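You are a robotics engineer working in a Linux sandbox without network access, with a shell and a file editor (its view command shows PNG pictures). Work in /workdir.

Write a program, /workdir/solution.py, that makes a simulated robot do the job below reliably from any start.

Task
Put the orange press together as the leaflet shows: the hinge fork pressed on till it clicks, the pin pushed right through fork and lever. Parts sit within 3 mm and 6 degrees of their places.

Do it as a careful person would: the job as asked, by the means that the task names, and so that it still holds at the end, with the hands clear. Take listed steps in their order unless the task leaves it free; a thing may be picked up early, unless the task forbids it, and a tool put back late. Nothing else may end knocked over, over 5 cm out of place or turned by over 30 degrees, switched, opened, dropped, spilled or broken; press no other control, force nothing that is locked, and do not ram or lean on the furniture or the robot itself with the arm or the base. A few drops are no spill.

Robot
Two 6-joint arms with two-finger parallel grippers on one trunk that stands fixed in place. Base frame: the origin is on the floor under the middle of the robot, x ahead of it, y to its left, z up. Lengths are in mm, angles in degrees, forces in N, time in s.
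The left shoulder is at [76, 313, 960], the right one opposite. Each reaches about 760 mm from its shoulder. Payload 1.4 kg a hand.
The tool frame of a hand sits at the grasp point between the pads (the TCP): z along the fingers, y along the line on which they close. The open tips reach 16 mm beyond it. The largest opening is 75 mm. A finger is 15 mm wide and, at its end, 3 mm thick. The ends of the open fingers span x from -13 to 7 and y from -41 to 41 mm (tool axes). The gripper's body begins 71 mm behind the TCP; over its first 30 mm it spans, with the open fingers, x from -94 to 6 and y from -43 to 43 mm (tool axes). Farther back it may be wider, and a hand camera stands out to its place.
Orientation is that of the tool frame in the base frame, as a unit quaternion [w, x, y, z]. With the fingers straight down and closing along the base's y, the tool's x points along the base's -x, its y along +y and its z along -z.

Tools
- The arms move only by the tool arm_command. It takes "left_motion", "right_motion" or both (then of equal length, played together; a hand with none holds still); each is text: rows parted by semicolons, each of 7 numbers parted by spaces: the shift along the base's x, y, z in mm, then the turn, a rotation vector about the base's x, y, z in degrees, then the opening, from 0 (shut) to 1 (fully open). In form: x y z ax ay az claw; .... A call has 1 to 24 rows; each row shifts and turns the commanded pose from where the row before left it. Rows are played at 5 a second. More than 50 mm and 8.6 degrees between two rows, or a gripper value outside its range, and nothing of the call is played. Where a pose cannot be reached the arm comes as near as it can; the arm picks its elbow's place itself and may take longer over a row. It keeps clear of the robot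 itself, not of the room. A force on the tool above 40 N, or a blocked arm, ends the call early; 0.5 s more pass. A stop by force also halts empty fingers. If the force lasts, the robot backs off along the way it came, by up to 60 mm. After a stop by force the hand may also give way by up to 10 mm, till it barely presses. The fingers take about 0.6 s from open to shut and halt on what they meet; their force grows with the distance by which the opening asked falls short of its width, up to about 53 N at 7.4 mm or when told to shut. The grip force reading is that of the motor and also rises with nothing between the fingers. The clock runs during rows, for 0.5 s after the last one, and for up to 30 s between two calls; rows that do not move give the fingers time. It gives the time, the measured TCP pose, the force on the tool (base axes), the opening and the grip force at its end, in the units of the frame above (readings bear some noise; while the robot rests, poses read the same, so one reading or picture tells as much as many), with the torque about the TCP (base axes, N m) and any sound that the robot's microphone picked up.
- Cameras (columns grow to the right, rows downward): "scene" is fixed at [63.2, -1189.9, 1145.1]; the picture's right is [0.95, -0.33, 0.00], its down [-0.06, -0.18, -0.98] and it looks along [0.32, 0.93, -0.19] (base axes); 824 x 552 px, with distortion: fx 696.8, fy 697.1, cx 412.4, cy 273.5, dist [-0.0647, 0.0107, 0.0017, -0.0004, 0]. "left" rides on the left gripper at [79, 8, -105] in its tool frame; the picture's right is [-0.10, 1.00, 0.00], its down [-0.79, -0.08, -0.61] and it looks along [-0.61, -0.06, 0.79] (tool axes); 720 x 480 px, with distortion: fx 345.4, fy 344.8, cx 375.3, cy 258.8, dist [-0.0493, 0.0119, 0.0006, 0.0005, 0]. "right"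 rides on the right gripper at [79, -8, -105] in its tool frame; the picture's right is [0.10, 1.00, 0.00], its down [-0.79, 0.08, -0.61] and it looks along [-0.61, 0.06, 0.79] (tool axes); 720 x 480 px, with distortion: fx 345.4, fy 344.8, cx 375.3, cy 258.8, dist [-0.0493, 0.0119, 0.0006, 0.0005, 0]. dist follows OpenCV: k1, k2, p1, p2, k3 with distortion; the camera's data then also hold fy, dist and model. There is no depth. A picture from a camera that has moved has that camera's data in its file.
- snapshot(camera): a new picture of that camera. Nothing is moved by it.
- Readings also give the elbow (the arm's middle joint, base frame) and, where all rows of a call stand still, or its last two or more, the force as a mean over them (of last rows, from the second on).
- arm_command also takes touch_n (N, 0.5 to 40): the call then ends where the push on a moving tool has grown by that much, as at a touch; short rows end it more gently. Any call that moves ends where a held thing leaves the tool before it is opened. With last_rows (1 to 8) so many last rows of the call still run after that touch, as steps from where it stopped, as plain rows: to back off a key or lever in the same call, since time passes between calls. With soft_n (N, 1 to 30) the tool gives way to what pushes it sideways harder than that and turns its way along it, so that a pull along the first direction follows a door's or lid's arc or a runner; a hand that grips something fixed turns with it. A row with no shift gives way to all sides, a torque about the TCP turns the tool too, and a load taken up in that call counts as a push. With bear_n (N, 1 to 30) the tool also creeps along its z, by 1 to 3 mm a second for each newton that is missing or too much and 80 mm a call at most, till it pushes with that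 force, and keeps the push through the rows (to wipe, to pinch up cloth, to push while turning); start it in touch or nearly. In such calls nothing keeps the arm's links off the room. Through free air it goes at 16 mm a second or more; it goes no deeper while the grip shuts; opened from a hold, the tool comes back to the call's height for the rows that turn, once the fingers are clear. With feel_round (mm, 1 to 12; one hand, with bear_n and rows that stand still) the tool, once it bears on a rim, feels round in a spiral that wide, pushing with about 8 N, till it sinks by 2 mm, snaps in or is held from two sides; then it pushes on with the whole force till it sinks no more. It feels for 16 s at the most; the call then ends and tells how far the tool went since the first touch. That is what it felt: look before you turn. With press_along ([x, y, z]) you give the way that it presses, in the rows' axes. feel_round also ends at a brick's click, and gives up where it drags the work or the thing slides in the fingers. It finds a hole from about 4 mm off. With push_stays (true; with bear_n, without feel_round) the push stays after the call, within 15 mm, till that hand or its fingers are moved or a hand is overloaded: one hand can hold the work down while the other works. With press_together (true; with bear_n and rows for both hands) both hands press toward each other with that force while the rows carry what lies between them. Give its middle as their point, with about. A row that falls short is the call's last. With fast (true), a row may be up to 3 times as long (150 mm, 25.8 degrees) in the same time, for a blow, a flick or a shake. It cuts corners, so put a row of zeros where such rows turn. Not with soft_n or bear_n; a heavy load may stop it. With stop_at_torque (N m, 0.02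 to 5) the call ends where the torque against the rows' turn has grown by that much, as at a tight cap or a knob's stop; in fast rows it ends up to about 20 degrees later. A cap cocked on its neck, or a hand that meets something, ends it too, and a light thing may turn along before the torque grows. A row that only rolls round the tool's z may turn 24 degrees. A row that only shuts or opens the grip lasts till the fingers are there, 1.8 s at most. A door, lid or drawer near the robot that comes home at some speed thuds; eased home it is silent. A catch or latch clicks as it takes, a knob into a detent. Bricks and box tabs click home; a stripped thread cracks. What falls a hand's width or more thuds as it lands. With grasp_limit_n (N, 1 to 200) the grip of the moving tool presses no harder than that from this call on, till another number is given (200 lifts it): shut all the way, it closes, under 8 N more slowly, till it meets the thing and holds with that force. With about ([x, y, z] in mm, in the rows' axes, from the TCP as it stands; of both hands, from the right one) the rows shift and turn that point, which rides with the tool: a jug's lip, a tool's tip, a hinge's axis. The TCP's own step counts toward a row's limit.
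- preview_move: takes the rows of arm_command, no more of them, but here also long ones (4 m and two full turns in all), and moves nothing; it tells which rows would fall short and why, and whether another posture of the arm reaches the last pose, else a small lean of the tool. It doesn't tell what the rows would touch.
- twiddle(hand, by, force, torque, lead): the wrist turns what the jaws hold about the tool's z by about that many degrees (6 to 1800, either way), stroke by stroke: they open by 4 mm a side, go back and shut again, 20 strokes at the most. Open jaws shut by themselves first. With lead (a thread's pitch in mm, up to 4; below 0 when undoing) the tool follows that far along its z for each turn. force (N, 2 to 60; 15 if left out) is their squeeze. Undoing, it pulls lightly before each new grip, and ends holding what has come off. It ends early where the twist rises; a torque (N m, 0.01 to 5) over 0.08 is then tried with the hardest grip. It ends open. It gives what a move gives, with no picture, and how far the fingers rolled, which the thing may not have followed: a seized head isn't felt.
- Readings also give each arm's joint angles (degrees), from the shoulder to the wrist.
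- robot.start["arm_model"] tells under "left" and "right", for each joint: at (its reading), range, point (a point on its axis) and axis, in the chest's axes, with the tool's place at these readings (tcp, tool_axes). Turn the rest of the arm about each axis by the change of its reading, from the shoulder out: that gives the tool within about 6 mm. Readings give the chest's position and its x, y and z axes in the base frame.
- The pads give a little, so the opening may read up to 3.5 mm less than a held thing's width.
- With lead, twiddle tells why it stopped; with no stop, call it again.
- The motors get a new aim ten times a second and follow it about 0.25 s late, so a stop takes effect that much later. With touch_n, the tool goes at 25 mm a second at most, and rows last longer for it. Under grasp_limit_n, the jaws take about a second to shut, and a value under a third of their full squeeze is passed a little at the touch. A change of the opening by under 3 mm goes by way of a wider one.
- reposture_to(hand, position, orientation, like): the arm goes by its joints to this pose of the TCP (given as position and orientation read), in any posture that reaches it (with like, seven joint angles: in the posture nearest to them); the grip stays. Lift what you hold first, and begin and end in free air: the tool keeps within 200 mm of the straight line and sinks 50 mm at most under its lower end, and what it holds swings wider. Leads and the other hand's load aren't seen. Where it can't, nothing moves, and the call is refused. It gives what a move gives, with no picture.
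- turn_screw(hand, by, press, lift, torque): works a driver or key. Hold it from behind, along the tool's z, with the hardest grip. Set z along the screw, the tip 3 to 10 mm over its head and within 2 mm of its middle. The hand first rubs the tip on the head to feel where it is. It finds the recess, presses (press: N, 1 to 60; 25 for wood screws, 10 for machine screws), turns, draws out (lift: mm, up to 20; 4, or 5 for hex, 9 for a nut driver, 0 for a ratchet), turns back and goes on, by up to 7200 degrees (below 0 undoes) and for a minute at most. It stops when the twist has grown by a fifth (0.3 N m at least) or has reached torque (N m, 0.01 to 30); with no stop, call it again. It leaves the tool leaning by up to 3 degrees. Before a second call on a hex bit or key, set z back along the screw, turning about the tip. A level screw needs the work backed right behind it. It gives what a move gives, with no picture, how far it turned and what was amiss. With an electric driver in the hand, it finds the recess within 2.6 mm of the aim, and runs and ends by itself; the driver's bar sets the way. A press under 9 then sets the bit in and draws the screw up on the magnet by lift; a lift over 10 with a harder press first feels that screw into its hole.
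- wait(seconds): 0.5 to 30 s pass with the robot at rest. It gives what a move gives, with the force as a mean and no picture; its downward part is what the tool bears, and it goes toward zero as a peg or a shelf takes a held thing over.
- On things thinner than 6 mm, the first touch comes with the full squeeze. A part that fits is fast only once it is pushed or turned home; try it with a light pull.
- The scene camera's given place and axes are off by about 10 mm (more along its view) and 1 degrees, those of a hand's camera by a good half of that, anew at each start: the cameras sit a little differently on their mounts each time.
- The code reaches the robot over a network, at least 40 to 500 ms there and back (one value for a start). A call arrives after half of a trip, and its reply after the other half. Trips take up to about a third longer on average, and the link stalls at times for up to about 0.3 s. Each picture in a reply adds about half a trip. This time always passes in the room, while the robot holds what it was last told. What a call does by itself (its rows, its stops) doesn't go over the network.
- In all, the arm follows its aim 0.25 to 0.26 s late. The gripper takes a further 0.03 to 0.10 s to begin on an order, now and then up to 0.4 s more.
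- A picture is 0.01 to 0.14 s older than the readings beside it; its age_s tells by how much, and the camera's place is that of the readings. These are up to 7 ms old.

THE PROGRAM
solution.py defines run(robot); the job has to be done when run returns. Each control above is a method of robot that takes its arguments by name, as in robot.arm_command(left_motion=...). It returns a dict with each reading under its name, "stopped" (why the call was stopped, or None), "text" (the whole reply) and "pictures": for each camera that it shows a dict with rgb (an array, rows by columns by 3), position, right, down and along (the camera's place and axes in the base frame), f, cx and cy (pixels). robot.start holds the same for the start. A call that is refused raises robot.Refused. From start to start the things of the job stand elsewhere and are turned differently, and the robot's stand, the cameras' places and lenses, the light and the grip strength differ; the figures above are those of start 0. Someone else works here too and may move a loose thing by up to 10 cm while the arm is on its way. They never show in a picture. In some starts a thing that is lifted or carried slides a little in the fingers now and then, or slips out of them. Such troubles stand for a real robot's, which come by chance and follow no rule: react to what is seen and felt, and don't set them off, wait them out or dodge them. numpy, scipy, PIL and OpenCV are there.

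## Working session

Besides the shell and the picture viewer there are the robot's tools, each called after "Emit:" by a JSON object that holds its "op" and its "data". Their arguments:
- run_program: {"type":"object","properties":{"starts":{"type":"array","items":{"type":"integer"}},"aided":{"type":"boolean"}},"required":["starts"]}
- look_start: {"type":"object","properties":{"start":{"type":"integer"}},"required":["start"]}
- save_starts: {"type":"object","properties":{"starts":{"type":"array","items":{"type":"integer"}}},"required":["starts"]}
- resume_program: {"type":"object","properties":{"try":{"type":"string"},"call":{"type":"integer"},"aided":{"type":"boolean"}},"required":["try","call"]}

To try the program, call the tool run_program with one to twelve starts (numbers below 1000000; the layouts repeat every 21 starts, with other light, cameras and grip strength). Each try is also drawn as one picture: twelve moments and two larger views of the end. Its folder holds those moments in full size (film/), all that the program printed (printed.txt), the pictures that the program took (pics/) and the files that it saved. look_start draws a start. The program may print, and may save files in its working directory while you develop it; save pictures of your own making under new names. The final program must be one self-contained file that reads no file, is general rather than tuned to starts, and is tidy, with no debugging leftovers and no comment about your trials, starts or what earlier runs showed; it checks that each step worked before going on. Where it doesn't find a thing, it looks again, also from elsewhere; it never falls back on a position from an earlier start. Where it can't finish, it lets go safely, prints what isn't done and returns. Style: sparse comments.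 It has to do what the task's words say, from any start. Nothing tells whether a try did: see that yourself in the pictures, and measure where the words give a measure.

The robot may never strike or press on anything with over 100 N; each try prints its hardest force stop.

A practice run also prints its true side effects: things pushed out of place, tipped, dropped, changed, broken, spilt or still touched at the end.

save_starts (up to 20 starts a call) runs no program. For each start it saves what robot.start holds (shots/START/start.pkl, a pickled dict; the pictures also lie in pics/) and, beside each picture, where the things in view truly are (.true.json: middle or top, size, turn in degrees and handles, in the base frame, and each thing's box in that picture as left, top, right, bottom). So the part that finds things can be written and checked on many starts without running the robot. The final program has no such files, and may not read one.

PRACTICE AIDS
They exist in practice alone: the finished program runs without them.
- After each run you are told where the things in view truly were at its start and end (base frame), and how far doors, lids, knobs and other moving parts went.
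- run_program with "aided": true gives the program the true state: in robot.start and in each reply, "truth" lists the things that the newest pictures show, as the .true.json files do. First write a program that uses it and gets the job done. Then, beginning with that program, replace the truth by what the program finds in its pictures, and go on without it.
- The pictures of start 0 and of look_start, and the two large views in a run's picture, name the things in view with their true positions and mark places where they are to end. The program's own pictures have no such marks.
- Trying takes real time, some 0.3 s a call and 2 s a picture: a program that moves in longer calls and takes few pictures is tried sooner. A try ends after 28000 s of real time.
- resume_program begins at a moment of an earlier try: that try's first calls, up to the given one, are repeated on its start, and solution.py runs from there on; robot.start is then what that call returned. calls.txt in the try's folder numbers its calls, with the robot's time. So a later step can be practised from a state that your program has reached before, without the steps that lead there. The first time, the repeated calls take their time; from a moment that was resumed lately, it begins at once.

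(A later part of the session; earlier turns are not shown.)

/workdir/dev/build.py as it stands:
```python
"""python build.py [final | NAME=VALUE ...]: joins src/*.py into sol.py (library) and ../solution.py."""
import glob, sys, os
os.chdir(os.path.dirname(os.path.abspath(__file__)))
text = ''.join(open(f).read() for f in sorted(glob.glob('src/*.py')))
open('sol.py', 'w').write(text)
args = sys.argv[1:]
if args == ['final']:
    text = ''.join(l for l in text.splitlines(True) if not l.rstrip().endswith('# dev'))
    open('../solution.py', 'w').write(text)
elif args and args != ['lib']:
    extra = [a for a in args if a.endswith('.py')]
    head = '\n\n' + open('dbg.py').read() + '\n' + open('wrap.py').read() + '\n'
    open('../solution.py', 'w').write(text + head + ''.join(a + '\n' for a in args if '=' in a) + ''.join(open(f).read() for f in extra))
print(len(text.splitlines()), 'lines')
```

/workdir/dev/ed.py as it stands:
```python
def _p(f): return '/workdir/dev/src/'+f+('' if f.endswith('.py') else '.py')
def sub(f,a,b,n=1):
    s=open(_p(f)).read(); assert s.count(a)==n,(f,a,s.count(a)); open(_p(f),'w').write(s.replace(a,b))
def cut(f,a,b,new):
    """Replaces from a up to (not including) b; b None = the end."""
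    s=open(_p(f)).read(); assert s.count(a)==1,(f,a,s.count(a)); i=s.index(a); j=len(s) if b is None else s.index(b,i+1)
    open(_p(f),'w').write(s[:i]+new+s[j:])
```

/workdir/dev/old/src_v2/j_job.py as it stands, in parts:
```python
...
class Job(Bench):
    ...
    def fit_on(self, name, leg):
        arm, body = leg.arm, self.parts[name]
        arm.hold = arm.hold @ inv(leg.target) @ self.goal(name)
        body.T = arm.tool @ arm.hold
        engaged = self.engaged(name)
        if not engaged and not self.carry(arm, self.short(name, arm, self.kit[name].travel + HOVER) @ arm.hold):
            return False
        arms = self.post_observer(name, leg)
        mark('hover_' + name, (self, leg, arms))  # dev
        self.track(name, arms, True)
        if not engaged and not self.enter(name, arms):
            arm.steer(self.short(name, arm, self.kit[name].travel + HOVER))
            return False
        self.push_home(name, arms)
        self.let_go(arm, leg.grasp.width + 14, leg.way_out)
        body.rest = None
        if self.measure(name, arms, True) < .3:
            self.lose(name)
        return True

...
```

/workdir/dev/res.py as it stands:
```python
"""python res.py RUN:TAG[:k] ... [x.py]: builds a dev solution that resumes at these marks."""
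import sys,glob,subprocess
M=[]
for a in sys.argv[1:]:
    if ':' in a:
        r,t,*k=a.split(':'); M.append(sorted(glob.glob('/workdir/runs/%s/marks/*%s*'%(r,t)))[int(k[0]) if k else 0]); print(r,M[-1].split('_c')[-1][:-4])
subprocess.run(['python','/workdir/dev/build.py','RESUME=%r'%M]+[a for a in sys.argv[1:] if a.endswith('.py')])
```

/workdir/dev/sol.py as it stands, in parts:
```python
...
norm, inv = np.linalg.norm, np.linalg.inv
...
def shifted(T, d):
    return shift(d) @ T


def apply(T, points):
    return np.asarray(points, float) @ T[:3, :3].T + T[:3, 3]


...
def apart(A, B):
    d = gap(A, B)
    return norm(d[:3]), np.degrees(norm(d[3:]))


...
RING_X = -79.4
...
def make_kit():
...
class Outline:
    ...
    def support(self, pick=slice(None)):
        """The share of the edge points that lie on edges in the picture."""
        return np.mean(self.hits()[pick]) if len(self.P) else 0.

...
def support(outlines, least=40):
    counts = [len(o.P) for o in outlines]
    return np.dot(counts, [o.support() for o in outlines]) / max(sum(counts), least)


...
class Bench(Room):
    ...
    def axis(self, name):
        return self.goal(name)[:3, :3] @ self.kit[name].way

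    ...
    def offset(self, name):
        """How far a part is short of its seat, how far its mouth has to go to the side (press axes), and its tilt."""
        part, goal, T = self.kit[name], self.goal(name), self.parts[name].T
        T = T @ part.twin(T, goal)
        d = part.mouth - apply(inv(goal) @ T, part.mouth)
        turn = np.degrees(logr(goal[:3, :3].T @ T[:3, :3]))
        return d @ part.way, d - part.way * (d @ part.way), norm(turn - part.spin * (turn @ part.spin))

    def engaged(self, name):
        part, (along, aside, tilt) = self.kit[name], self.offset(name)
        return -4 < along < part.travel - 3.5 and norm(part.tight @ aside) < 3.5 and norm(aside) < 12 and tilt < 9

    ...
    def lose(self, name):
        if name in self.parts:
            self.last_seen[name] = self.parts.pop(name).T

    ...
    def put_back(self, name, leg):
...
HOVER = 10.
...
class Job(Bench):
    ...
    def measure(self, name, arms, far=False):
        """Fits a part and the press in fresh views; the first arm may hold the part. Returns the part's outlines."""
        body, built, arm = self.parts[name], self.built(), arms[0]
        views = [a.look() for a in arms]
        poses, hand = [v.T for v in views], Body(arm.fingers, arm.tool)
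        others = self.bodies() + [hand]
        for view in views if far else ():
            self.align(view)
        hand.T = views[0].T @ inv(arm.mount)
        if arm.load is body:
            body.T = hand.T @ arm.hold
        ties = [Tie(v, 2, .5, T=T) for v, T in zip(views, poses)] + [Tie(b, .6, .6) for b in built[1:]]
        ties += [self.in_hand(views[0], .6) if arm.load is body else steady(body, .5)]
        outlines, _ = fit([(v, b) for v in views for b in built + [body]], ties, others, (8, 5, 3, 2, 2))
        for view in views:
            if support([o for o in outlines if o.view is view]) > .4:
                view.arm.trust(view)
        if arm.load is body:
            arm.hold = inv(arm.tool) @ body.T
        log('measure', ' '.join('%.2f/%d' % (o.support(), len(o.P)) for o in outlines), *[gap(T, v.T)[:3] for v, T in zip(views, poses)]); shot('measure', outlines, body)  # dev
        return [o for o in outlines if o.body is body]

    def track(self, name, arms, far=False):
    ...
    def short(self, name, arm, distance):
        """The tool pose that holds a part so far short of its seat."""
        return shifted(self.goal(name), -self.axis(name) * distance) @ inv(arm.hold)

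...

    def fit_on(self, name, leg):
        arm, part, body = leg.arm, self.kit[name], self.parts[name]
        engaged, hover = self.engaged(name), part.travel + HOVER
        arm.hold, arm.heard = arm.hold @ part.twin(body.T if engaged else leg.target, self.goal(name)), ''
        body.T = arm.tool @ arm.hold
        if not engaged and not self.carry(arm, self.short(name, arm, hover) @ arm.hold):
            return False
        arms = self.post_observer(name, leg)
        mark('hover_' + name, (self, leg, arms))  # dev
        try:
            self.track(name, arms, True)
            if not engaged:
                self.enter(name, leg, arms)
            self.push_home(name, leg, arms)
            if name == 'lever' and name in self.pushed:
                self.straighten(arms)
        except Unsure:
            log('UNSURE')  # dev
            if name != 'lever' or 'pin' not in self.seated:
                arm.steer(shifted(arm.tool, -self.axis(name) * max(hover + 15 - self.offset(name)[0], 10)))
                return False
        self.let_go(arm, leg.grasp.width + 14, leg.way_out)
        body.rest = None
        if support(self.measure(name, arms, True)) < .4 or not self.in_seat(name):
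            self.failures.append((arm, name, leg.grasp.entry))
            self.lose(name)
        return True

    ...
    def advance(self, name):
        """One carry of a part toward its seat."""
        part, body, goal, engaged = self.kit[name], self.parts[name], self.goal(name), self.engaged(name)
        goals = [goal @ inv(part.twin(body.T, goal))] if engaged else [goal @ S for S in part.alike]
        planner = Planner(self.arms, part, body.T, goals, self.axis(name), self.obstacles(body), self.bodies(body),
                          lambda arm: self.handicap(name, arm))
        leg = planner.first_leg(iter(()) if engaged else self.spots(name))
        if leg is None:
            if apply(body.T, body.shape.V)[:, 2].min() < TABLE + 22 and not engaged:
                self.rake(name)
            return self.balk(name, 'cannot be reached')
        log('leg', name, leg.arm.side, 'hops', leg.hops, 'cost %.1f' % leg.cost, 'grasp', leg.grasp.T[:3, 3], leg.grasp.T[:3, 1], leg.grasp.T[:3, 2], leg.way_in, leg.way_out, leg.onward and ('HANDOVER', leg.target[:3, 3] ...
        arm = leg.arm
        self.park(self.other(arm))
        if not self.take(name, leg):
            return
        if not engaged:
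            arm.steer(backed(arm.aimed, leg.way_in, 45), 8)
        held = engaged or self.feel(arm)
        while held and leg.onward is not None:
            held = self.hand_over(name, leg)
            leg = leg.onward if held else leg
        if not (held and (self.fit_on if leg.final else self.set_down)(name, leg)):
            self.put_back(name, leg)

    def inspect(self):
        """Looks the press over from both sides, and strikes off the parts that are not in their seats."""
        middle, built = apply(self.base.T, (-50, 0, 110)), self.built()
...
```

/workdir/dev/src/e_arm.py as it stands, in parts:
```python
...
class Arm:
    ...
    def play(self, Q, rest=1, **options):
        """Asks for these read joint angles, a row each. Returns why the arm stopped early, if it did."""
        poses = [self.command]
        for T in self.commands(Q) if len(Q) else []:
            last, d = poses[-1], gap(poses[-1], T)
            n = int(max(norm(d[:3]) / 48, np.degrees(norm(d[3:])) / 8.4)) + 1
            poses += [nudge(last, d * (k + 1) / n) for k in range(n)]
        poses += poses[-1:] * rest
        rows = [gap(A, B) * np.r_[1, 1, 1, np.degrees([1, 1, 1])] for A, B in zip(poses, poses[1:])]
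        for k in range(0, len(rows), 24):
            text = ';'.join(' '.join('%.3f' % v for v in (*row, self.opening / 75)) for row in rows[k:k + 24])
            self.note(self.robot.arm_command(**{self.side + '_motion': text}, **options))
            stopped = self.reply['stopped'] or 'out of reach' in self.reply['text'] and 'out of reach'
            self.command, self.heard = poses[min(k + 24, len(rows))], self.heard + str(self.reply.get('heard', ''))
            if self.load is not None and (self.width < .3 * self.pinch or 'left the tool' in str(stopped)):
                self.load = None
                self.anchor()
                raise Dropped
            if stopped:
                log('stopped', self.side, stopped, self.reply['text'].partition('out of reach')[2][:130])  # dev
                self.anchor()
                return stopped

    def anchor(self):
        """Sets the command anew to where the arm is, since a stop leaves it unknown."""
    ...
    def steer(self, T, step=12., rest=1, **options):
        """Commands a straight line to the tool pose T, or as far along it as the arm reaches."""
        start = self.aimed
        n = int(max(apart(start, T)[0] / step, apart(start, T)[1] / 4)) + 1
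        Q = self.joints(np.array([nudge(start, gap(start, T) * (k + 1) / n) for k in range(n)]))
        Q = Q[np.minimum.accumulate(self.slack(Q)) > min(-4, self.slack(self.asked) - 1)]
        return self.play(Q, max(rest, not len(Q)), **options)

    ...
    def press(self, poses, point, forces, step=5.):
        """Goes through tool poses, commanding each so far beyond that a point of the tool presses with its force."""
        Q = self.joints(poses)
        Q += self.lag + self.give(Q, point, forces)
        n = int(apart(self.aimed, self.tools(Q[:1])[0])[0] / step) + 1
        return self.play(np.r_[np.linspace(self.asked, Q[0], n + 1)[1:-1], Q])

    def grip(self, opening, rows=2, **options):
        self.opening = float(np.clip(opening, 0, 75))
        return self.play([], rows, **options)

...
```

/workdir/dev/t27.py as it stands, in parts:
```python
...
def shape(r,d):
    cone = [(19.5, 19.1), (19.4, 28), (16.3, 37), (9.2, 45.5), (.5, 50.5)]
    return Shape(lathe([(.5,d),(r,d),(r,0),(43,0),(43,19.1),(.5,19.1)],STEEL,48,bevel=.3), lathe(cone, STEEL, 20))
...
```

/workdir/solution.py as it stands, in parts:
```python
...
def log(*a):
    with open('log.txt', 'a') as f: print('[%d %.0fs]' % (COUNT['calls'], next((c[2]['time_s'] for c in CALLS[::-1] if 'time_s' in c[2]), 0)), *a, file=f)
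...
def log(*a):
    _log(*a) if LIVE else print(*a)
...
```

```bash
cd /workdir/dev; cat > p22.py <<'E'
from ed import *
sub('e_arm', """            if self.load is not None and (self.width < .3 * self.pinch or 'left the tool' in str(stopped)):
                self.load = None
                self.anchor()
                raise Dropped
""", """            if self.load is not None and (self.width < max(self.pinch - 2.7, .3 * self.pinch) or 'left the tool' in str(stopped)):
                self.load = None
                self.anchor()
                self.grip(self.pinch + 14)
                raise Dropped
""".replace("if self.load is not None and (self.width < max(self.pinch - 2.7, .3 * self.pinch) or 'left the tool' in str(stopped)):",
"emptied = self.width < max(self.pinch - 2.7, .3 * self.pinch) or 'left the tool' in str(stopped)\n            if self.load is not None and emptied:"))
sub('j_job', """        \"\"\"Fits a part and the press in fresh views; the first arm may hold the part. Returns the part's outlines.\"\"\"
""", """        \"\"\"Fits a part and the press in fresh views; the first arm may hold the part.
        Returns the part's outlines, or none if the press is not where it should be.\"\"\"
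""")
sub('j_job', """        return [o for o in outlines if o.body is body]
""", """        placed = support([o for o in outlines if o.body is not body]) > .35
        return [o for o in outlines if o.body is body and placed]
""")
sub('j_job', """            if name != 'lever' or 'pin' not in self.seated:
                arm.steer(shifted(arm.tool, -self.axis(name) * max(hover + 15 - self.offset(name)[0], 10)))
                return False
""", """            if self.withdraw(name, arm):
                return False
""")
sub('j_job', """    def fit_on(self, name, leg):
""", """    def withdraw(self, name, arm):
        \"\"\"Draws a held part back off the press. False if it is better left there, being far in, pinned or stuck.\"\"\"
        part, along = self.kit[name], self.offset(name)[0]
        if self.engaged(name) and along < max(part.travel - 14, 5) or name == 'lever' and 'pin' in self.seated:
            return False
        arm.steer(shifted(arm.tool, -self.axis(name) * max(part.travel + HOVER + 15 - along, 10)))
        return apart(arm.tool, arm.aimed)[0] < 20

    def fit_on(self, name, leg):
""")
sub('j_job', """        engaged, hover = self.engaged(name), part.travel + HOVER
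""", """        engaged = self.engaged(name)
""")
sub('j_job', "self.short(name, arm, hover) @ arm.hold", "self.short(name, arm, part.travel + HOVER) @ arm.hold")
sub('j_job', """            self.put_back(name, leg)

    def inspect""", """            self.put_back(name, leg)
            self.inspect()

    def inspect""")
E
python p22.py; sed -n 135,150p src/e_arm.py; python res.py 037_start101:hover_sleeve; grep -n "" /workdir/runs/037_start101/log.txt | sed -n 12,60p | cut -c1-170
```

```text
        poses = [self.command]
        for T in self.commands(Q) if len(Q) else []:
            last, d = poses[-1], gap(poses[-1], T)
            n = int(max(norm(d[:3]) / 48, np.degrees(norm(d[3:])) / 8.4)) + 1
            poses += [nudge(last, d * (k + 1) / n) for k in range(n)]
        poses += poses[-1:] * rest
        rows = [gap(A, B) * np.r_[1, 1, 1, np.degrees([1, 1, 1])] for A, B in zip(poses, poses[1:])]
        for k in range(0, len(rows), 24):
            text = ';'.join(' '.join('%.3f' % v for v in (*row, self.opening / 75)) for row in rows[k:k + 24])
            self.note(self.robot.arm_command(**{self.side + '_motion': text}, **options))
            stopped = self.reply['stopped'] or 'out of reach' in self.reply['text'] and 'out of reach'
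            self.command, self.heard = poses[min(k + 24, len(rows))], self.heard + str(self.reply.get('heard', ''))
            emptied = self.width < max(self.pinch - 2.7, .3 * self.pinch) or 'left the tool' in str(stopped)
            if self.load is not None and emptied:
                self.load = None
                self.anchor()
2292 lines
037_start101 61
12:[55 121s] respot sleeve 0.93 [ 0.5 -0.1 -0.4 -0.1  0.1  0.7]
13:[55 121s] take miss [-0.3  1.1  1.5  0.1 -0.1  0.6]
14:[56 122s] gripped 26.0 59.9
15:[58 124s] feel 0.90 [-0.4 -0.   0.1 -0.1  0.3 -0.6]
16:[60 129s] feel 0.90 [ 0.   0.   0.   0.1  0.1 -0. ]
17:[63 134s] measure 0.99/147 0.89/193 0.98/223 0.85/49 [-1.1  1.4 -1.1] [-0.2  0.4  1.2]
18:[63 134s] skid [ 0.3 -0.6  0. ] [ 0.5 -1.   0. ]
19:[76 153s] measure 0.99/148 0.93/187 0.98/213 0.80/49 [ 0.3 -0.3 -0. ] [ 0.1 -0.2  0.1]
20:[76 153s] poised 0.7 2.6 [-1.   0.7  0. ] 0.1
21:[77 155s] touch -4.7 [-0.8 -0.4  0. ] [-1.   0.5 -0.8]
22:[78 156s] rub 0 -13.0 [-0.6  0.7  0. ] [3.1 2.  0.5]
23:[80 156s] measure 0.99/162 0.93/188 0.98/197 0.95/47 [ 0.2 -0.1  0.1] [0.  0.1 0.2]
24:[80 156s] entered 0 -13.1 [-0.5  0.7  0. ] 0.1 [3.1 2.  0.5]
25:[81 159s] slid 97.8 [ 0.7 -0.2  0. ] [-0.1 -0.7  0.2]
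26:[82 160s] slid 78.5 [1.6 0.8 0. ] [ 0.  -0.9  0.9]
27:[83 162s] slid 64.0 [ 0.8 -1.9  0. ] [0.8 2.2 2.9]
28:[84 163s] slid 63.6 [ 0.8 -2.   0. ] [0.3 2.3 9. ]
29:[87 167s] measure 0.70/181 0.20/162 0.64/146 0.29/46 [-0.2 -0.5  0.3] [-0.1  0.4  0.3]
30:[89 167s] feel 0.24 [ 0.3  0.1  1.   0.2  0.3 -0.1]
31:[89 167s] feel 0.41 [14.6 -0.6 23.4 -0.7 -0.   0.2]
32:[89 167s] feel 0.39 [ 6.3 -0.3 13.4 -0.1  2.4  0.2]
33:[89 167s] feel 0.40 [15.6 -0.6 24.5 -0.8 -0.5  0. ]
34:[89 167s] feel 0.42 [14.1 -0.6 22.7 -0.7  0.1  0.1]
35:[89 167s] feel 0.36 [10.3 -0.1 15.2 -0.2 -1.  -0.2]
36:[92 170s] measure 0.72/180 0.22/161 0.65/145 0.30/46 [ 0.1 -0.4 -0.2] [-0.2  0.2  0. ]
37:[92 170s] UNSURE
38:[93 173s] put back
39:[94 175s] stopped right out of reach , approached as far as the arm can: row 5 (row 5: the arm would meet the other arm; short by 11.0 mm and 4.0 degrees)
40:right joints
41:[95 176s] anchor True (6.1510903041133025, 1.7749973870786422)
42:[97 186s] move fell short right (78.17769059945454, 14.832316512444207)
43:[99 191s] move fell short right (87.65826638607403, 15.685520966469225)
44:[101 196s] move fell short right (52.00887214705099, 12.715910504624272)
45:[103 202s] move fell short right (90.03656737815604, 13.44058245615564)
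46:[105 208s] move fell short right (86.34650579639437, 12.61875540069725)
47:[108 217s] move fell short right (61.1221976564766, 11.996977383388245)
48:[115 231s] on press sleeve 0.02 [ 0.2 -0.1  0.1  0.1 -0.   0. ]
49:[115 231s] on press sleeve 0.07 [  1.7  -0.6 112.9   0.6  -1.6   1.8]
50:[115 231s] on press sleeve 0.08 [-0.2  0.1 44.2 -0.1  0.2 -0.2]
51:[115 231s] on press sleeve 0.04 [ 0.9  0.1 41.   0.3  0.7 -0.1]
52:[115 231s] on press sleeve 0.00 [-34.4 125.1  86.   12.9 -44.2  14.8]
53:[115 231s] on press sleeve 0.02 [-7.9  2.6  4.5 -0.4  2.5 -6. ]
54:[115 231s] on press sleeve 0.02 [-23.5 118.7  90.9  18.3 -40.9  12.1]
55:[115 231s] on press sleeve 0.16 [-14.9  -6.4  25.    5.6  38.6  16.6]
56:[115 231s] on press sleeve 0.08 [ 17.  -20.2   7.6  17.1   5.7  15.1]
57:[115 231s] on press sleeve 0.08 [16.7 -6.4 16.5  0.3 -7.6  2.1]
58:[115 231s] on press sleeve 0.07 [-3.9 -5.2 18.1  5.1 14.6  3. ]
59:[115 231s] on press sleeve 0.02 [-3.7 -9.3  7.2 18.8 -0.2  3.7]
60:[115 231s] on press sleeve 0.09 [-18.8  -0.7  31.7 -13.   34.8  -3.6]
```

Emit:
{"op": "resume_program", "data": {"try": "runs/037_start101", "call": 61}}

```text
start 101: the program crashed; ended at 170 s after 21 calls; force stops 0; side effects: none; picture: runs/038_start101/film.png
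truly, at the start (base frame, mm): column sleeve middle [308.0, 155.0, 777.0], turned 171.0 degrees; ring bracket middle [474.0, -183.0, 757.0], turned -109.0 degrees; juice funnel middle [514.0, 344.0, 771.0], turned 8.0 degrees; cone strainer middle [281.0, 349.0, 765.0], turned 107.0 degrees; press lever middle [477.0, 215.0, 774.0], turned 177.0 degrees; hinge pin middle [303.0, 18.0, 749.0], turned 24.0 degrees; hinge fork middle [323.0, -265.0, 768.0], turned 32.0 degrees; orange press base middle [465.0, 52.0, 812.0], turned -90.0 degrees; clay griddle middle [340.0, -430.0, 755.0], turned -70.0 degrees; orange press leaflet middle [710.0, 56.0, 873.0], turned -90.0 degrees; pot frame middle [525.0, -410.0, 750.0], turned -90.0 degrees
truly, at the end (base frame, mm): column sleeve middle [466.0, -9.0, 793.0], turned -180.0 degrees; ring bracket middle [474.0, -183.0, 757.0], turned -109.0 degrees; cone strainer middle [281.0, 349.0, 765.0], turned 107.0 degrees; press lever middle [477.0, 215.0, 774.0], turned 177.0 degrees; hinge pin middle [303.0, 18.0, 749.0], turned 24.0 degrees; hinge fork middle [323.0, -265.0, 768.0], turned 32.0 degrees; clay griddle middle [340.0, -430.0, 755.0], turned -70.0 degrees; brazier base middle [391.0, -635.0, 799.0], turned -90.0 degrees; pot frame middle [525.0, -410.0, 750.0], turned -90.0 degrees
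resume /workdir/runs/037_start101/marks/002_hover_sleeve_c61.pkl 0.5152275840051435
cpu 1 missing ['sleeve', 'ring', 'funnel', 'strainer', 'fork', 'lever', 'pin']
Traceback (most recent call last):
  File "solution.py", line 2424, in dev_run
    job.fit_on(part, leg) or job.put_back(part, leg)
    ~~~~~~~~~~^^^^^^^^^^^
  File "solution.py", line 2184, in fit_on
    self.push_home(name, leg, arms)
    ~~~~~~~~~~~~~~^^^^^^^^^^^^^^^^^
  File "solution.py", line 2130, in push_home
    before = self.slide_in(name, arm) if along < before - 1.5 else along
             ~~~~~~~~~~~~~^^^^^^^^^^^
  File "solution.py", line 2121, in slide_in
    self.push(name, arm, shifted(T, self.goal(name)[:3, :3] @ part.stop * -1.5), 0 * Z)
    ~~~~~~~~~^^^^^^^^^^^^^^^^^^^^^^^^^^^^^^^^^^^^^^^^^^^^^^^^^^^^^^^^^^^^^^^^^^^^^^^^^^
  File "solution.py", line 2079, in push
    return arm.press(np.array(poses), apply(arm.hold, part.mouth), (force + .6 * sides) @ R.T)
           ~~~~~~~~~^^^^^^^^^^^^^^^^^^^^^^^^^^^^^^^^^^^^^^^^^^^^^^^^^^^^^^^^^^^^^^^^^^^^^^^^^^
  File "solution.py", line 983, in press
    return self.play(np.r_[np.linspace(self.asked, Q[0], n + 1)[1:-1], Q])
           ~~~~~~~~~^^^^^^^^^^^^^^^^^^^^^^^^^^^^^^^^^^^^^^^^^^^^^^^^^^^^^^
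  File "solution.py", line 930, in play
    raise Dropped
<run_path>.Dropped
```

```bash
cd /workdir/dev; python - <<'E'
s=open('wrap.py').read()
s=s.replace("""            job.fit_on(part, leg) or job.put_back(part, leg)
""","""            try: job.fit_on(part, leg) or job.put_back(part, leg)
            except Dropped: log('DROPPED'); job.lose(part)
""")
open('wrap.py','w').write(s)
E
python res.py 037_start101:hover_sleeve
```

```text
2292 lines
037_start101 61
```

Emit:
{"op": "resume_program", "data": {"try": "runs/037_start101", "call": 61}}

```text
start 101: the program ran to its end; ended at 607 s after 323 calls; force stops 0; side effects: none; picture: runs/039_start101/film.png
truly, at the start (base frame, mm): column sleeve middle [308.0, 155.0, 777.0], turned 171.0 degrees; ring bracket middle [474.0, -183.0, 757.0], turned -109.0 degrees; juice funnel middle [514.0, 344.0, 771.0], turned 8.0 degrees; cone strainer middle [281.0, 349.0, 765.0], turned 107.0 degrees; press lever middle [477.0, 215.0, 774.0], turned 177.0 degrees; hinge pin middle [303.0, 18.0, 749.0], turned 24.0 degrees; hinge fork middle [323.0, -265.0, 768.0], turned 32.0 degrees; orange press base middle [465.0, 52.0, 812.0], turned -90.0 degrees; clay griddle middle [340.0, -430.0, 755.0], turned -70.0 degrees; orange press leaflet middle [710.0, 56.0, 873.0], turned -90.0 degrees; pot frame middle [525.0, -410.0, 750.0], turned -90.0 degrees
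truly, at the end (base frame, mm): column sleeve middle [465.0, -10.0, 793.0], turned -180.0 degrees; ring bracket middle [465.0, 46.0, 846.0], turned -90.0 degrees; juice funnel middle [465.0, 71.0, 835.0], turned 21.0 degrees; cone strainer middle [465.0, 73.0, 866.0], turned 96.0 degrees; press lever middle [464.0, 82.0, 895.0], turned -89.0 degrees; hinge pin middle [456.0, -10.0, 907.0], turned -90.0 degrees; hinge fork middle [465.0, -13.0, 894.0], turned -90.0 degrees; clay griddle middle [340.0, -430.0, 755.0], turned -70.0 degrees; brazier base middle [391.0, -635.0, 799.0], turned -90.0 degrees; pot frame middle [525.0, -410.0, 750.0], turned -90.0 degrees
resume /workdir/runs/037_start101/marks/002_hover_sleeve_c61.pkl 0.5152275840051435
done
cpu 48 missing []
```

```bash
cd /workdir/dev; cat src/c_kit.py | sed -n 1,224p; grep -h "seat? strainer\|seat? funnel" /workdir/runs/039*/log.txt; ls /workdir/runs/039_start101
```

```text
# ---------------------------------------------------------------- the kit and the hand
# Every part's frame has the axes of the finished press: x from ring to column, z up.

ALONG_Y = pose(np.array([[1., 0, 0], [0, 0, -1], [0, 1, 0]]))
RING_X = -79.4
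EYE_Z = 44
HOLE_Z = 41.2
FORK_Z = 127


def base_shape():
    plate = rounded(np.array([[-155., -65], [29.9, -49.9], [29.9, 49.9], [-155, 65]]), (29.6, 20, 20, 29.6))
    column = [level(square(side), z) for side, z in ((17.9, 15), (17.9, 142.9), (14.7, 145))]
    return Shape(prism(plate, 3.2, 15, ORANGE, 2.2), loft(column, STEEL, .3))


@lru_cache(maxsize=None)
def leaflet_shape():
    return Shape(moved(prism(rect(-210, 210, 0, 2), 0, 306, GREY), pose(rot(X, -30))))


def sleeve_shape():
    return Shape(prism(rounded(square(26.6), [3.1] * 4, 4), 0, 74, BLACK, .3, rounded(square(18.9), [.2] * 4, 4)))


def ring_shape():
    return Shape(prism(square(29.4), 0, 34.5, ORANGE, .7, square(18.1)),
                 prism(circle(47.5, 48, RING_X), .6, 10.4, ORANGE, .1, circle(39.6, 48, RING_X)),
                 prism(rect(RING_X + 41.5, -14, -10.8, 10.8), .6, 10.4, ORANGE))


def funnel_shape():
    profile = [(17.4, 0), (38.7, 22.2), (38.7, 34.3), (46.8, 34.3), (46.8, 62.1), (44.2, 62.1), (44.2, 37.3), (36.4, 37.3),
               (36.4, 22.5), (6.2, 5), (6.2, 0)]
    return Shape(lathe(profile, STEEL, 48, hollow=True))


def strainer_shape():
    cone = [(19.5, 19.1), (19.4, 28), (16.3, 37), (9.2, 45.5), (.5, 50.5)]
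    pan = [(1, 16), (39.6, 16), (39.6, 0), (43, 0), (43, 19.1), (1, 19.1)]
    return Shape(lathe(pan, STEEL, 48, bevel=.3), lathe(cone, STEEL, 20))


def fork_shape():
    a = np.radians(np.arange(0, 181, 15))
    cheek = np.r_[np.c_[14.9 * np.cos(a), HOLE_Z + 14.9 * np.sin(a)], [[-14.9, 24], [0, 24], [14.9, 24]]]
    hole = np.roll(circle(4.2, 16, 0, HOLE_Z), 2, 0)
    return Shape(prism(square(29.3), 0, 24.9, ORANGE, 1), prism(rect(16.8, 20.8, -14.9, 14.9), 12.6, 44.2, ORANGE, 1),
                 *[moved(prism(cheek, y, y + 6.25, ORANGE, .3, hole), ALONG_Y) for y in (8.75, -15)])


BAR = shift(0, 0, EYE_Z) @ pose(rot(Y, 2.6))


def lever_shape():
    dome = [(35.6, 0), (34.8, 13), (29.9, 26), (24.6, 36.2), (13.7, 46.2), (13.7, 48)]
    lengthwise = BAR @ pose(rot(Y, 90))
    return Shape(moved(prism(circle(16.5, 24, 0, EYE_Z), -7.9, 7.9, ORANGE, .3, circle(4.3, 24, 0, EYE_Z)), ALONG_Y),
                 moved(loft([level(rect(-14.4, 1.4, -8, 8), x) for x in np.linspace(-129, -8, 5)], ORANGE, .3), lengthwise),
                 moved(prism(circle(11.7, 24, -5.9), -196.8, -127.7, BLACK, 2.4), lengthwise),
                 lathe(dome, ORANGE, 32, -79.1))


def pin_shape():
    lay = pose(rot(X, -90))
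    return Shape(moved(prism(circle(10.4, 6), -22, 0, GOLD, .3), lay),
                 moved(lathe([(3.85, 0), (3.85, 34.8), (2.9, 35.8)], STEEL, 20), lay))


def blade(z, outer):
    z, outer = [16, -10.7, -25] + z, [3, 7.6, 13.5] + outer
    back, inner = [-5.5, -28.5, -42.4, -75, -92], [0, .6, 2, 3.2, 6.4]
    return loft([level(rect(b, 7.1, i, o), h) for h, b, i, o in zip(z, back, inner, outer)], BLACK, .5)


@lru_cache(maxsize=None)
def hand_shape(side, width):
    """The fingers at an opening, in the tool frame. The two hands mirror each other."""
    mirror, out = np.diag([1., -1, 1, 1]), shift(0, width / 2, 0)
    pieces = [moved(blade([-49, -63.3], [23.5, 23.6]), out), moved(blade([-53.2, -61.4], [25.3, 25.2]), mirror @ out),
              moved(prism(rect(-35, 6.2, -35.1, 24.3), -69.3, -62.3, BLACK, .5), out),
              prism(rect(-94, 3, -43, 43), -100, -72, OTHER), prism(rect(-40, -10, -43, 43), -72, -66, OTHER),
              lathe([(30, -190), (30, -100)], OTHER, 10, -44)]
    return Shape(*[moved(p, mirror) if side == 'right' else p for p in pieces])


@lru_cache(maxsize=None)
def hand_spheres(side, width):
    skin = hand_shape(side, width).cloud(7)
    skin = skin[skin[:, 2] > -70]
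    skin = skin[(skin[:, 2] > -15) | (np.arange(len(skin)) % 3 == 0)]
    y = 8 if side == 'left' else -8
    balls = [(x, y, -87, 21) for x in (-78, -44, -10) for y in (-28, 0, 28)]
    balls += [(-44, 0, z, 40) for z in (-112, -135, -160)] + [(x, y, -112, 12) for x in (10, 30, 50)] + [(85, y, -112, 26)]
    balls = np.array(balls, float)
    return np.r_[skin, balls[:, :3]], np.r_[np.zeros(len(skin)), balls[:, 3]]


class Grasp:
    """The tool frame T in a part's frame. Only a firm grasp may put the part in its seat.
    Where the hand takes it from another pose, entry, the closing fingers turn the part into line."""

    def __init__(self, T, width, spare, cost, firm, entry=None):
        self.T, self.width, self.open, self.cost, self.firm = T, width, min(width + spare, 75), cost, firm
        self.entry = T if entry is None else entry


def pinches(point, closing, width, past, most=180, step=10, toward=-Z, floor=None, spare=24, cost=0., firm=True):
    """Grasps that close on a point, at leans of up to most. The tips go past it by so much, or down to a floor."""
    grasps = []
    for lean in np.radians(np.arange(-most, min(most + 1, 180), step)):
        approach = turned(toward, closing, lean)
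        if floor is not None:
            past = (point[2] - floor - 6.3 * abs(np.sin(lean))) / np.cos(lean)
        for c in (closing, -closing):
            R = np.c_[cross(c, approach), c, approach]
            grasps.append(Grasp(pose(R, point - R @ [1, 0, 16 - past]), width, spare, cost, firm))
    return grasps


def copies(grasps, poses):
    return [Grasp(T @ g.T, g.width, g.open - g.width, g.cost, g.firm, T @ g.entry) for T in poses for g in grasps]


def askew(grasps, point, degrees):
    """The same grasps, taken with the hand turned either way about the upright through a point."""
    return [Grasp(g.T, g.width, g.open - g.width, g.cost, g.firm, pose(rot(Z, a), point) @ shift(-point) @ g.T)
            for g in grasps for a in (-degrees, degrees)]


def spins(axis, step, span=360):
    return [pose(rot(axis, a)) for a in range(0, span, step)]


def resting(shape, up):
    """The pose of a shape on a plane at height 0, with its direction up pointing up."""
    up = unit(np.array(up, float))
    R = rotv(unit(cross(up, Z) + 1e-6 * X) * np.arccos(up[2]))
    return pose(R, (0, 0, -(shape.V @ up).min()))


class Part:
    """A part comes to its seat along way, over the length travel, mouth first. It looks the same in the poses alike.
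    blob is the colour, size and place of the patch by which it is spotted; ups are the ways it lies if it falls.
    It is a close fit in the directions tight, is free to turn about spin, and is pushed home with push at most.
    It goes in by steps no longer than stride."""

    def __init__(self, shape, weight, seat, travel, blob, grasps, ups, alike=(np.eye(4),), mouth=(0, 0, 0),
                 way=-Z, tight=(X, Y), spin=0 * X, push=-10 * Z, stride=22):
        self.shape, self.weight, self.seat, self.travel = shape, weight, shift(seat), travel
        self.way, self.tight, self.spin, self.push, self.stride = way, np.array(tight), spin, push, stride
        self.stop = unit(push - way * (push @ way))
        self.colour, self.size, self.anchor = blob[0], blob[1], np.array(blob[2], float)
        self.holds, self.alike, self.round, self.mouth = grasps, alike, len(alike) > 12, np.array(mouth, float)
        self.rests = [resting(shape, up) for up in [Z, *ups]]

    @cached_property
    def grasps(self):
        tree = cKDTree(self.shape.cloud(3))
        spheres = [hand_spheres('left', round(g.open)) for g in self.holds]
        return [g for g, (centres, radii) in zip(self.holds, spheres)
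                if (tree.query(apply(g.entry, centres - 4 * Z), distance_upper_bound=45)[0] - radii).min() > 2.5]

    def turns(self, rest):
        """How many headings look the same when it lies as rest."""
        return sum((rest @ S)[2, :3] @ rest[2, :3] > .999 for S in self.alike)

    def twin(self, T, like):
        """The change of the part's frame that brings the pose T nearest to like and leaves its looks."""
        M = inv(T) @ like
        if self.round:
            return pose(rot(Z, heading(M)))
        return min(self.alike, key=lambda S: apart(S, M)[1])


BASE = Part(base_shape(), 0, (0, 0, 0), 0, (ORANGE, 130, (-62, 0, 15)), [], [])
BASE.rests = [np.eye(4)]


def make_kit():
    at = lambda *p: np.array(p, float)
    ends = [np.eye(4), pose(rot(X, 180), 74 * Z)]
    tube = pinches(at(0, 0, 64), Y, 26.5, 9, 120, cost=.4) + pinches(at(0, 0, 52), Y, 26.5, 9, 80)
    collar = pinches(at(0, 0, 18), Y, 30, 11) + pinches(at(0, 0, 26), X, 30, 9, 60, spare=20, cost=.5)
    band = (pinches(at(-43.5, 0, 5.3), X, 8, 2.5, step=30, cost=2, firm=False)
            + pinches(at(-43.5, 0, 5.5), Z, 9.6, 8, 60, 30, X, cost=3, firm=False))
    far = [g for g in pinches(at(-43.5, 0, 5.3), X, 8, 0, 50, 5, floor=.5, cost=2.5, firm=False) if g.T[2, 2] > -.8]
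    round_ring = [pose(rot(Z, a), RING_X * X) for a in range(-120, 121, 15)]
    band, far = copies(band, round_ring[::2]), copies(far, round_ring)
    rim = pinches(at(45.4, 0, 54), X, 3, 10, 70, spare=22)
    neck = pinches(at(0, 22.5, 28), X, 70.5, 5, 0, toward=Z, cost=4, firm=False)
    cone = pinches(at(0, 0, 27), X, 38, 0, 50, floor=20, spare=18)
    edge = pinches(at(33, 0, 9.5), Z, 19, 6, 60, 30, -X, spare=20, cost=2, firm=False)
    wall = pinches(at(41.3, 0, 5), X, 3.4, 8, 60, 20, Z, spare=22, cost=2, firm=False)
    cheeks = (pinches(at(0, 0, 29), Y, 30, 12) + pinches(at(0, 0, 15), Y, 30, 10, cost=.8)
              + pinches(at(3, 0, 21), X, 35.5, 10, cost=.8))
    bar = [g for x in (-60, -85, -110) for g in pinches(at(x, 0, 6.5), Y, 16, 8, 60, cost=abs(x + 85) / 50)]
    handle = copies(pinches(at(-142, 0, 0), Y, 23, 9, 45, 15, cost=2), spins(X, 15))
    head = pinches(at(0, -13.5, 0), X, 20.5, 0, 50, floor=-8.5)
    shaft = pinches(at(0, 16, 0), X, 7.7, 0, 50, floor=-8.5, cost=3, firm=False)
    shaft += askew(pinches(at(0, 21, 0), X, 7.7, 0, 40, floor=-8.5, spare=34, cost=4, firm=False), at(0, 21, 0), 40)
    flats = pinches(at(0, -11, 0), Z, 18, 8, 180, 20, X, cost=2)
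    return {
        'sleeve': Part(sleeve_shape(), 0.3, (0, 0, 16), 129, (BLACK, 30, (0, 0, 40)),
                       copies(copies(tube, spins(Z, 90, 180)), ends), [X], [S @ E for E in ends for S in spins(Z, 90)]),
        'ring': Part(ring_shape(), 0.8, (0, 0, 89.7), 55.3, (ORANGE, 32, (0, 0, 20)), collar + band + far,
                     [(.21, 0, -.98), (-.36, .93, 0), (-.36, -.93, 0)]),
        'funnel': Part(funnel_shape(), 0.9, (RING_X, 0, 66.1), 35, (GREY, 85, (0, 0, 50)),
                       copies(rim + neck, spins(Z, 20)), [(.72, 0, .69), X, -Z], spins(Z, 20), mouth=(0, 0, 22)),
        'strainer': Part(strainer_shape(), 0.6, (RING_X, 0, 103.2), 25, (GREY, 85, (0, 0, 20)),
                         copies(cone, spins(Z, 20, 180)) + copies(edge + wall, spins(Z, 20)), [(.59, 0, -.81), X],
                         spins(Z, 20)),
        'fork': Part(fork_shape(), 0.4, (0, 0, FORK_Z), 145 - FORK_Z, (ORANGE, 34, (0, 0, 25)), cheeks,
                     [Y, -Y, X, -X, (-.58, 0, -.81), (-.9, 0, .43)], push=-20 * Z),
        'lever': Part(lever_shape(), 2, (0, 0, FORK_Z + HOLE_Z - EYE_Z), 31.4, (ORANGE, 65, (-79, 0, 25)),
                      copies(bar, [BAR]) + copies(handle, [BAR @ shift(0, 0, 5.9)]),
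                      [(-.02, .85, -.53), (-.02, -.85, -.53), (-.06, 0, -1), (.48, 0, .87)], mouth=(0, 0, EYE_Z - 12),
                      tight=[Y], push=6 * X - 2 * Z),
        'pin': Part(pin_shape(), 0.2, (0, -15, FORK_Z + HOLE_Z), 36, (GOLD, 22, (0, -11, 0)),
                    copies(head + shaft, spins(Y, 60)) + copies(flats, spins(Y, 60, 180)), [Y], spins(Y, 60), (0, 36, 0),
                    way=Y, tight=(X, Z), spin=Y, push=7 * Y, stride=9),
    }
[161 270s] seat? funnel -59.0 [275.1 -47.4   0. ] 1.4
[196 318s] seat? funnel -0.3 [ 0.2 -0.8  0. ] 0.1
[196 318s] seat? funnel -0.3 [ 0.2 -0.8  0. ] 0.1
[196 318s] seat? strainer -101.1 [276.9 185.1   0. ] 0.3
[233 370s] seat? strainer 0.2 [0.1 0.  0. ] 1.3
[233 370s] seat? strainer 0.2 [0.1 0.  0. ] 1.3
[283 448s] seat? funnel 0.3 [1.  0.2 0. ] 0.4
[283 448s] seat? strainer 0.1 [ 0.  -0.6  0. ] 1.4
[336 529s] seat? funnel 0.3 [1.2 0.9 0. ] 1.1
[336 529s] seat? strainer 0.7 [ 0.7 -0.3  0. ] 1.4
[382 598s] seat? funnel -0.2 [0.9 0.1 0. ] 0.6
[382 598s] seat? strainer 0.1 [ 0.7 -0.6  0. ] 1.4
calls.pkl
calls.txt
film
film.png
fits.pkl
log.txt
marks
pics
printed.txt
shots
solution.py
```

```bash
cd /workdir/dev; cat > toff.py <<'E'
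import sys,glob,pickle,numpy as np
from sol import *
np.set_printoptions(precision=1,suppress=True,linewidth=200,sign=' ')
K=make_kit()
allv={}
for d in sorted(sum([glob.glob('/workdir/runs/%s*'%p) for p in sys.argv[1:]],[])):
    try: F=pickle.load(open(d+'/fits.pkl','rb'))
    except Exception: continue
    stage={}
    for c,tag,O in F:
        if tag not in('measure','inspect'): continue
        T={o['name']:o['T'] for o in O}
        if 'base' not in T: continue
        names=[n for n in K if n in T]
        key=(names[-1] if tag=='measure' else 'I'+names[-1]) if names else None
        stage[key]=T
    line=d[-12:]
    for key in ('ring','funnel','strainer','Ifork','Ilever','Ipin'):
        if key not in stage: continue
        T=stage[key]; out=[]
        for n in ('ring','funnel','strainer'):
            if n in T:
                p=np.array([RING_X,0,5.]) if n=='ring' else K[n].shape.middle*[0,0,1]
                v=(apply(inv(T['base'])@T[n],p)-apply(K[n].seat,p))[:2]
                out.append(v); allv.setdefault((key,n),[]).append(v)
        line+=' | '+key+' '+' '.join('%4.1f,%4.1f'%tuple(v) for v in (out if key=='Ipin' else out[-1:]))
    print(line)
for k,v in allv.items(): v=np.array(v); print(k,len(v),'mean',v.mean(0),'sd',v.std(0),'max %.1f'%norm(v,axis=1).max())
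E
python build.py lib; python toff.py 03[4-9]
```

```text
2292 lines
/034_start75 | Ilever -1.4, 0.1 | Ipin  0.2,-0.1 -0.5,-1.0 -1.0, 0.7
/035_start83 | Ilever  1.1, 1.1 | Ipin -0.1,-0.4  0.2,-0.0  1.4, 0.7
/036_start75 | Ilever -0.3, 0.4 | Ipin  0.1,-0.5 -0.8,-1.4 -0.3, 0.4
037_start100 | ring  0.3,-0.1 | funnel -1.0,-1.1 | strainer -2.2,-1.4 | Ifork -2.2,-1.0 | Ilever -2.1,-1.2 | Ipin  0.3,-0.9 -0.4,-1.5 -2.1,-1.2
037_start101 | ring  0.5,-0.2 | funnel -0.4,-1.0 | strainer -0.5,-2.1 | Ifork -0.4,-1.6 | Ilever -0.1,-1.9 | Ipin  0.3,-1.0 -0.5,-1.6 -0.0,-2.1
037_start102 | ring  0.2,-0.3 | funnel -0.6,-0.7 | strainer -1.0,-0.2 | Ifork -1.1,-0.5 | Ilever -1.1,-0.3 | Ipin -0.1,-1.0 -0.3,-0.5 -1.1,-0.1
037_start103 | ring  0.1, 0.0 | funnel -0.4,-1.0 | strainer -2.3,-2.3 | Ifork -2.2,-2.2 | Ilever -2.7,-1.9 | Ipin -0.5, 0.1 -1.6,-0.8 -2.7,-2.0
/037_start91 | ring  0.4,-0.4 | funnel -1.1, 0.7 | strainer -0.7,-0.8 | Ifork -0.5,-0.1 | Ilever -1.0,-0.3 | Ipin  0.1,-0.5 -0.3,-1.5 -1.2,-0.4
/037_start92 | ring  0.2,-0.3 | funnel -0.8,-1.3 | strainer -1.0,-1.7 | Ifork -1.7,-1.4 | Ilever -1.6,-1.8 | Ipin  0.4,-0.5 -0.4,-1.3 -1.2,-1.8
/037_start93 | ring  0.3,-0.1 | funnel -0.4, 0.1 | strainer -0.8,-0.3 | Ifork -1.1, 0.0 | Ilever -1.2,-0.1 | Ipin -0.1,-0.6 -1.3,-0.8 -1.5, 0.1
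/037_start94 | ring  0.2,-0.4 | funnel -0.9, 0.1 | strainer -1.7,-0.9 | Ifork -1.7,-0.8 | Ilever -1.5,-1.2 | Ipin -0.0,-1.3 -1.1,-1.1 -1.5,-1.2
/037_start95 | ring  0.2, 0.0 | funnel -0.2,-1.2 | strainer -1.5,-2.3 | Ifork -1.9,-2.4 | Ilever -1.4,-2.2 | Ipin -0.1,-0.8 -0.7,-1.6 -1.2,-2.2
/037_start96 | ring  0.3,-0.7 | funnel -0.7,-0.9 | strainer -1.8,-2.6 | Ifork -1.7,-2.3 | Ilever -1.1,-2.7 | Ipin -0.1,-1.3 -0.5,-1.9 -1.4,-2.5
/037_start97 | ring  0.3,-0.1 | funnel -0.3,-0.8 | strainer -0.1,-0.8 | Ifork  0.1,-0.6 | Ilever -0.0,-0.8 | Ipin  0.2,-0.1 -0.3,-1.3  0.1,-0.8
/037_start99 | ring  0.4,-0.6 | funnel  0.1,-1.1 | strainer  0.2,-2.5 | Ifork  0.4,-2.2 | Ilever  0.5,-2.6 | Ipin  0.1,-1.3  0.6,-1.8  0.5,-2.4
038_start101
039_start101 | ring  0.3,-0.1 | funnel  0.2, 0.6 | strainer -2.2,-0.2 | Ifork -2.1, 0.1 | Ilever -2.7, 0.5 | Ipin  0.1,-0.8 -0.9,-0.8 -2.6, 0.2
('Ilever', 'ring') 16 mean [-0.  -0.1] sd [ 0.4  0.3] max 1.2
('Ilever', 'funnel') 16 mean [-0.7 -0.8] sd [ 0.5  0.6] max 2.2
('Ilever', 'strainer') 16 mean [-1.  -0.9] sd [ 1.   1.1] max 3.3
('Ipin', 'ring') 16 mean [ 0.  -0.7] sd [ 0.2  0.4] max 1.3
('Ipin', 'funnel') 16 mean [-0.5 -1.2] sd [ 0.5  0.5] max 2.0
('Ipin', 'strainer') 16 mean [-1.  -0.9] sd [ 1.1  1.1] max 3.3
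('ring', 'ring') 13 mean [ 0.3 -0.2] sd [ 0.1  0.2] max 0.7
('funnel', 'ring') 13 mean [-0.1 -0.5] sd [ 0.4  0.3] max 1.0
('funnel', 'funnel') 13 mean [-0.5 -0.6] sd [ 0.4  0.7] max 1.5
('strainer', 'ring') 13 mean [-0.1 -0.4] sd [ 0.2  0.2] max 0.7
('strainer', 'funnel') 13 mean [-0.7 -0.9] sd [ 0.4  0.4] max 1.7
('strainer', 'strainer') 13 mean [-1.2 -1.4] sd [ 0.8  0.9] max 3.3
('Ifork', 'ring') 13 mean [ 0.2 -0.3] sd [ 0.3  0.7] max 1.5
('Ifork', 'funnel') 13 mean [-0.7 -1. ] sd [ 0.4  0.5] max 2.0
('Ifork', 'strainer') 13 mean [-1.2 -1.1] sd [ 0.8  0.9] max 3.1
```

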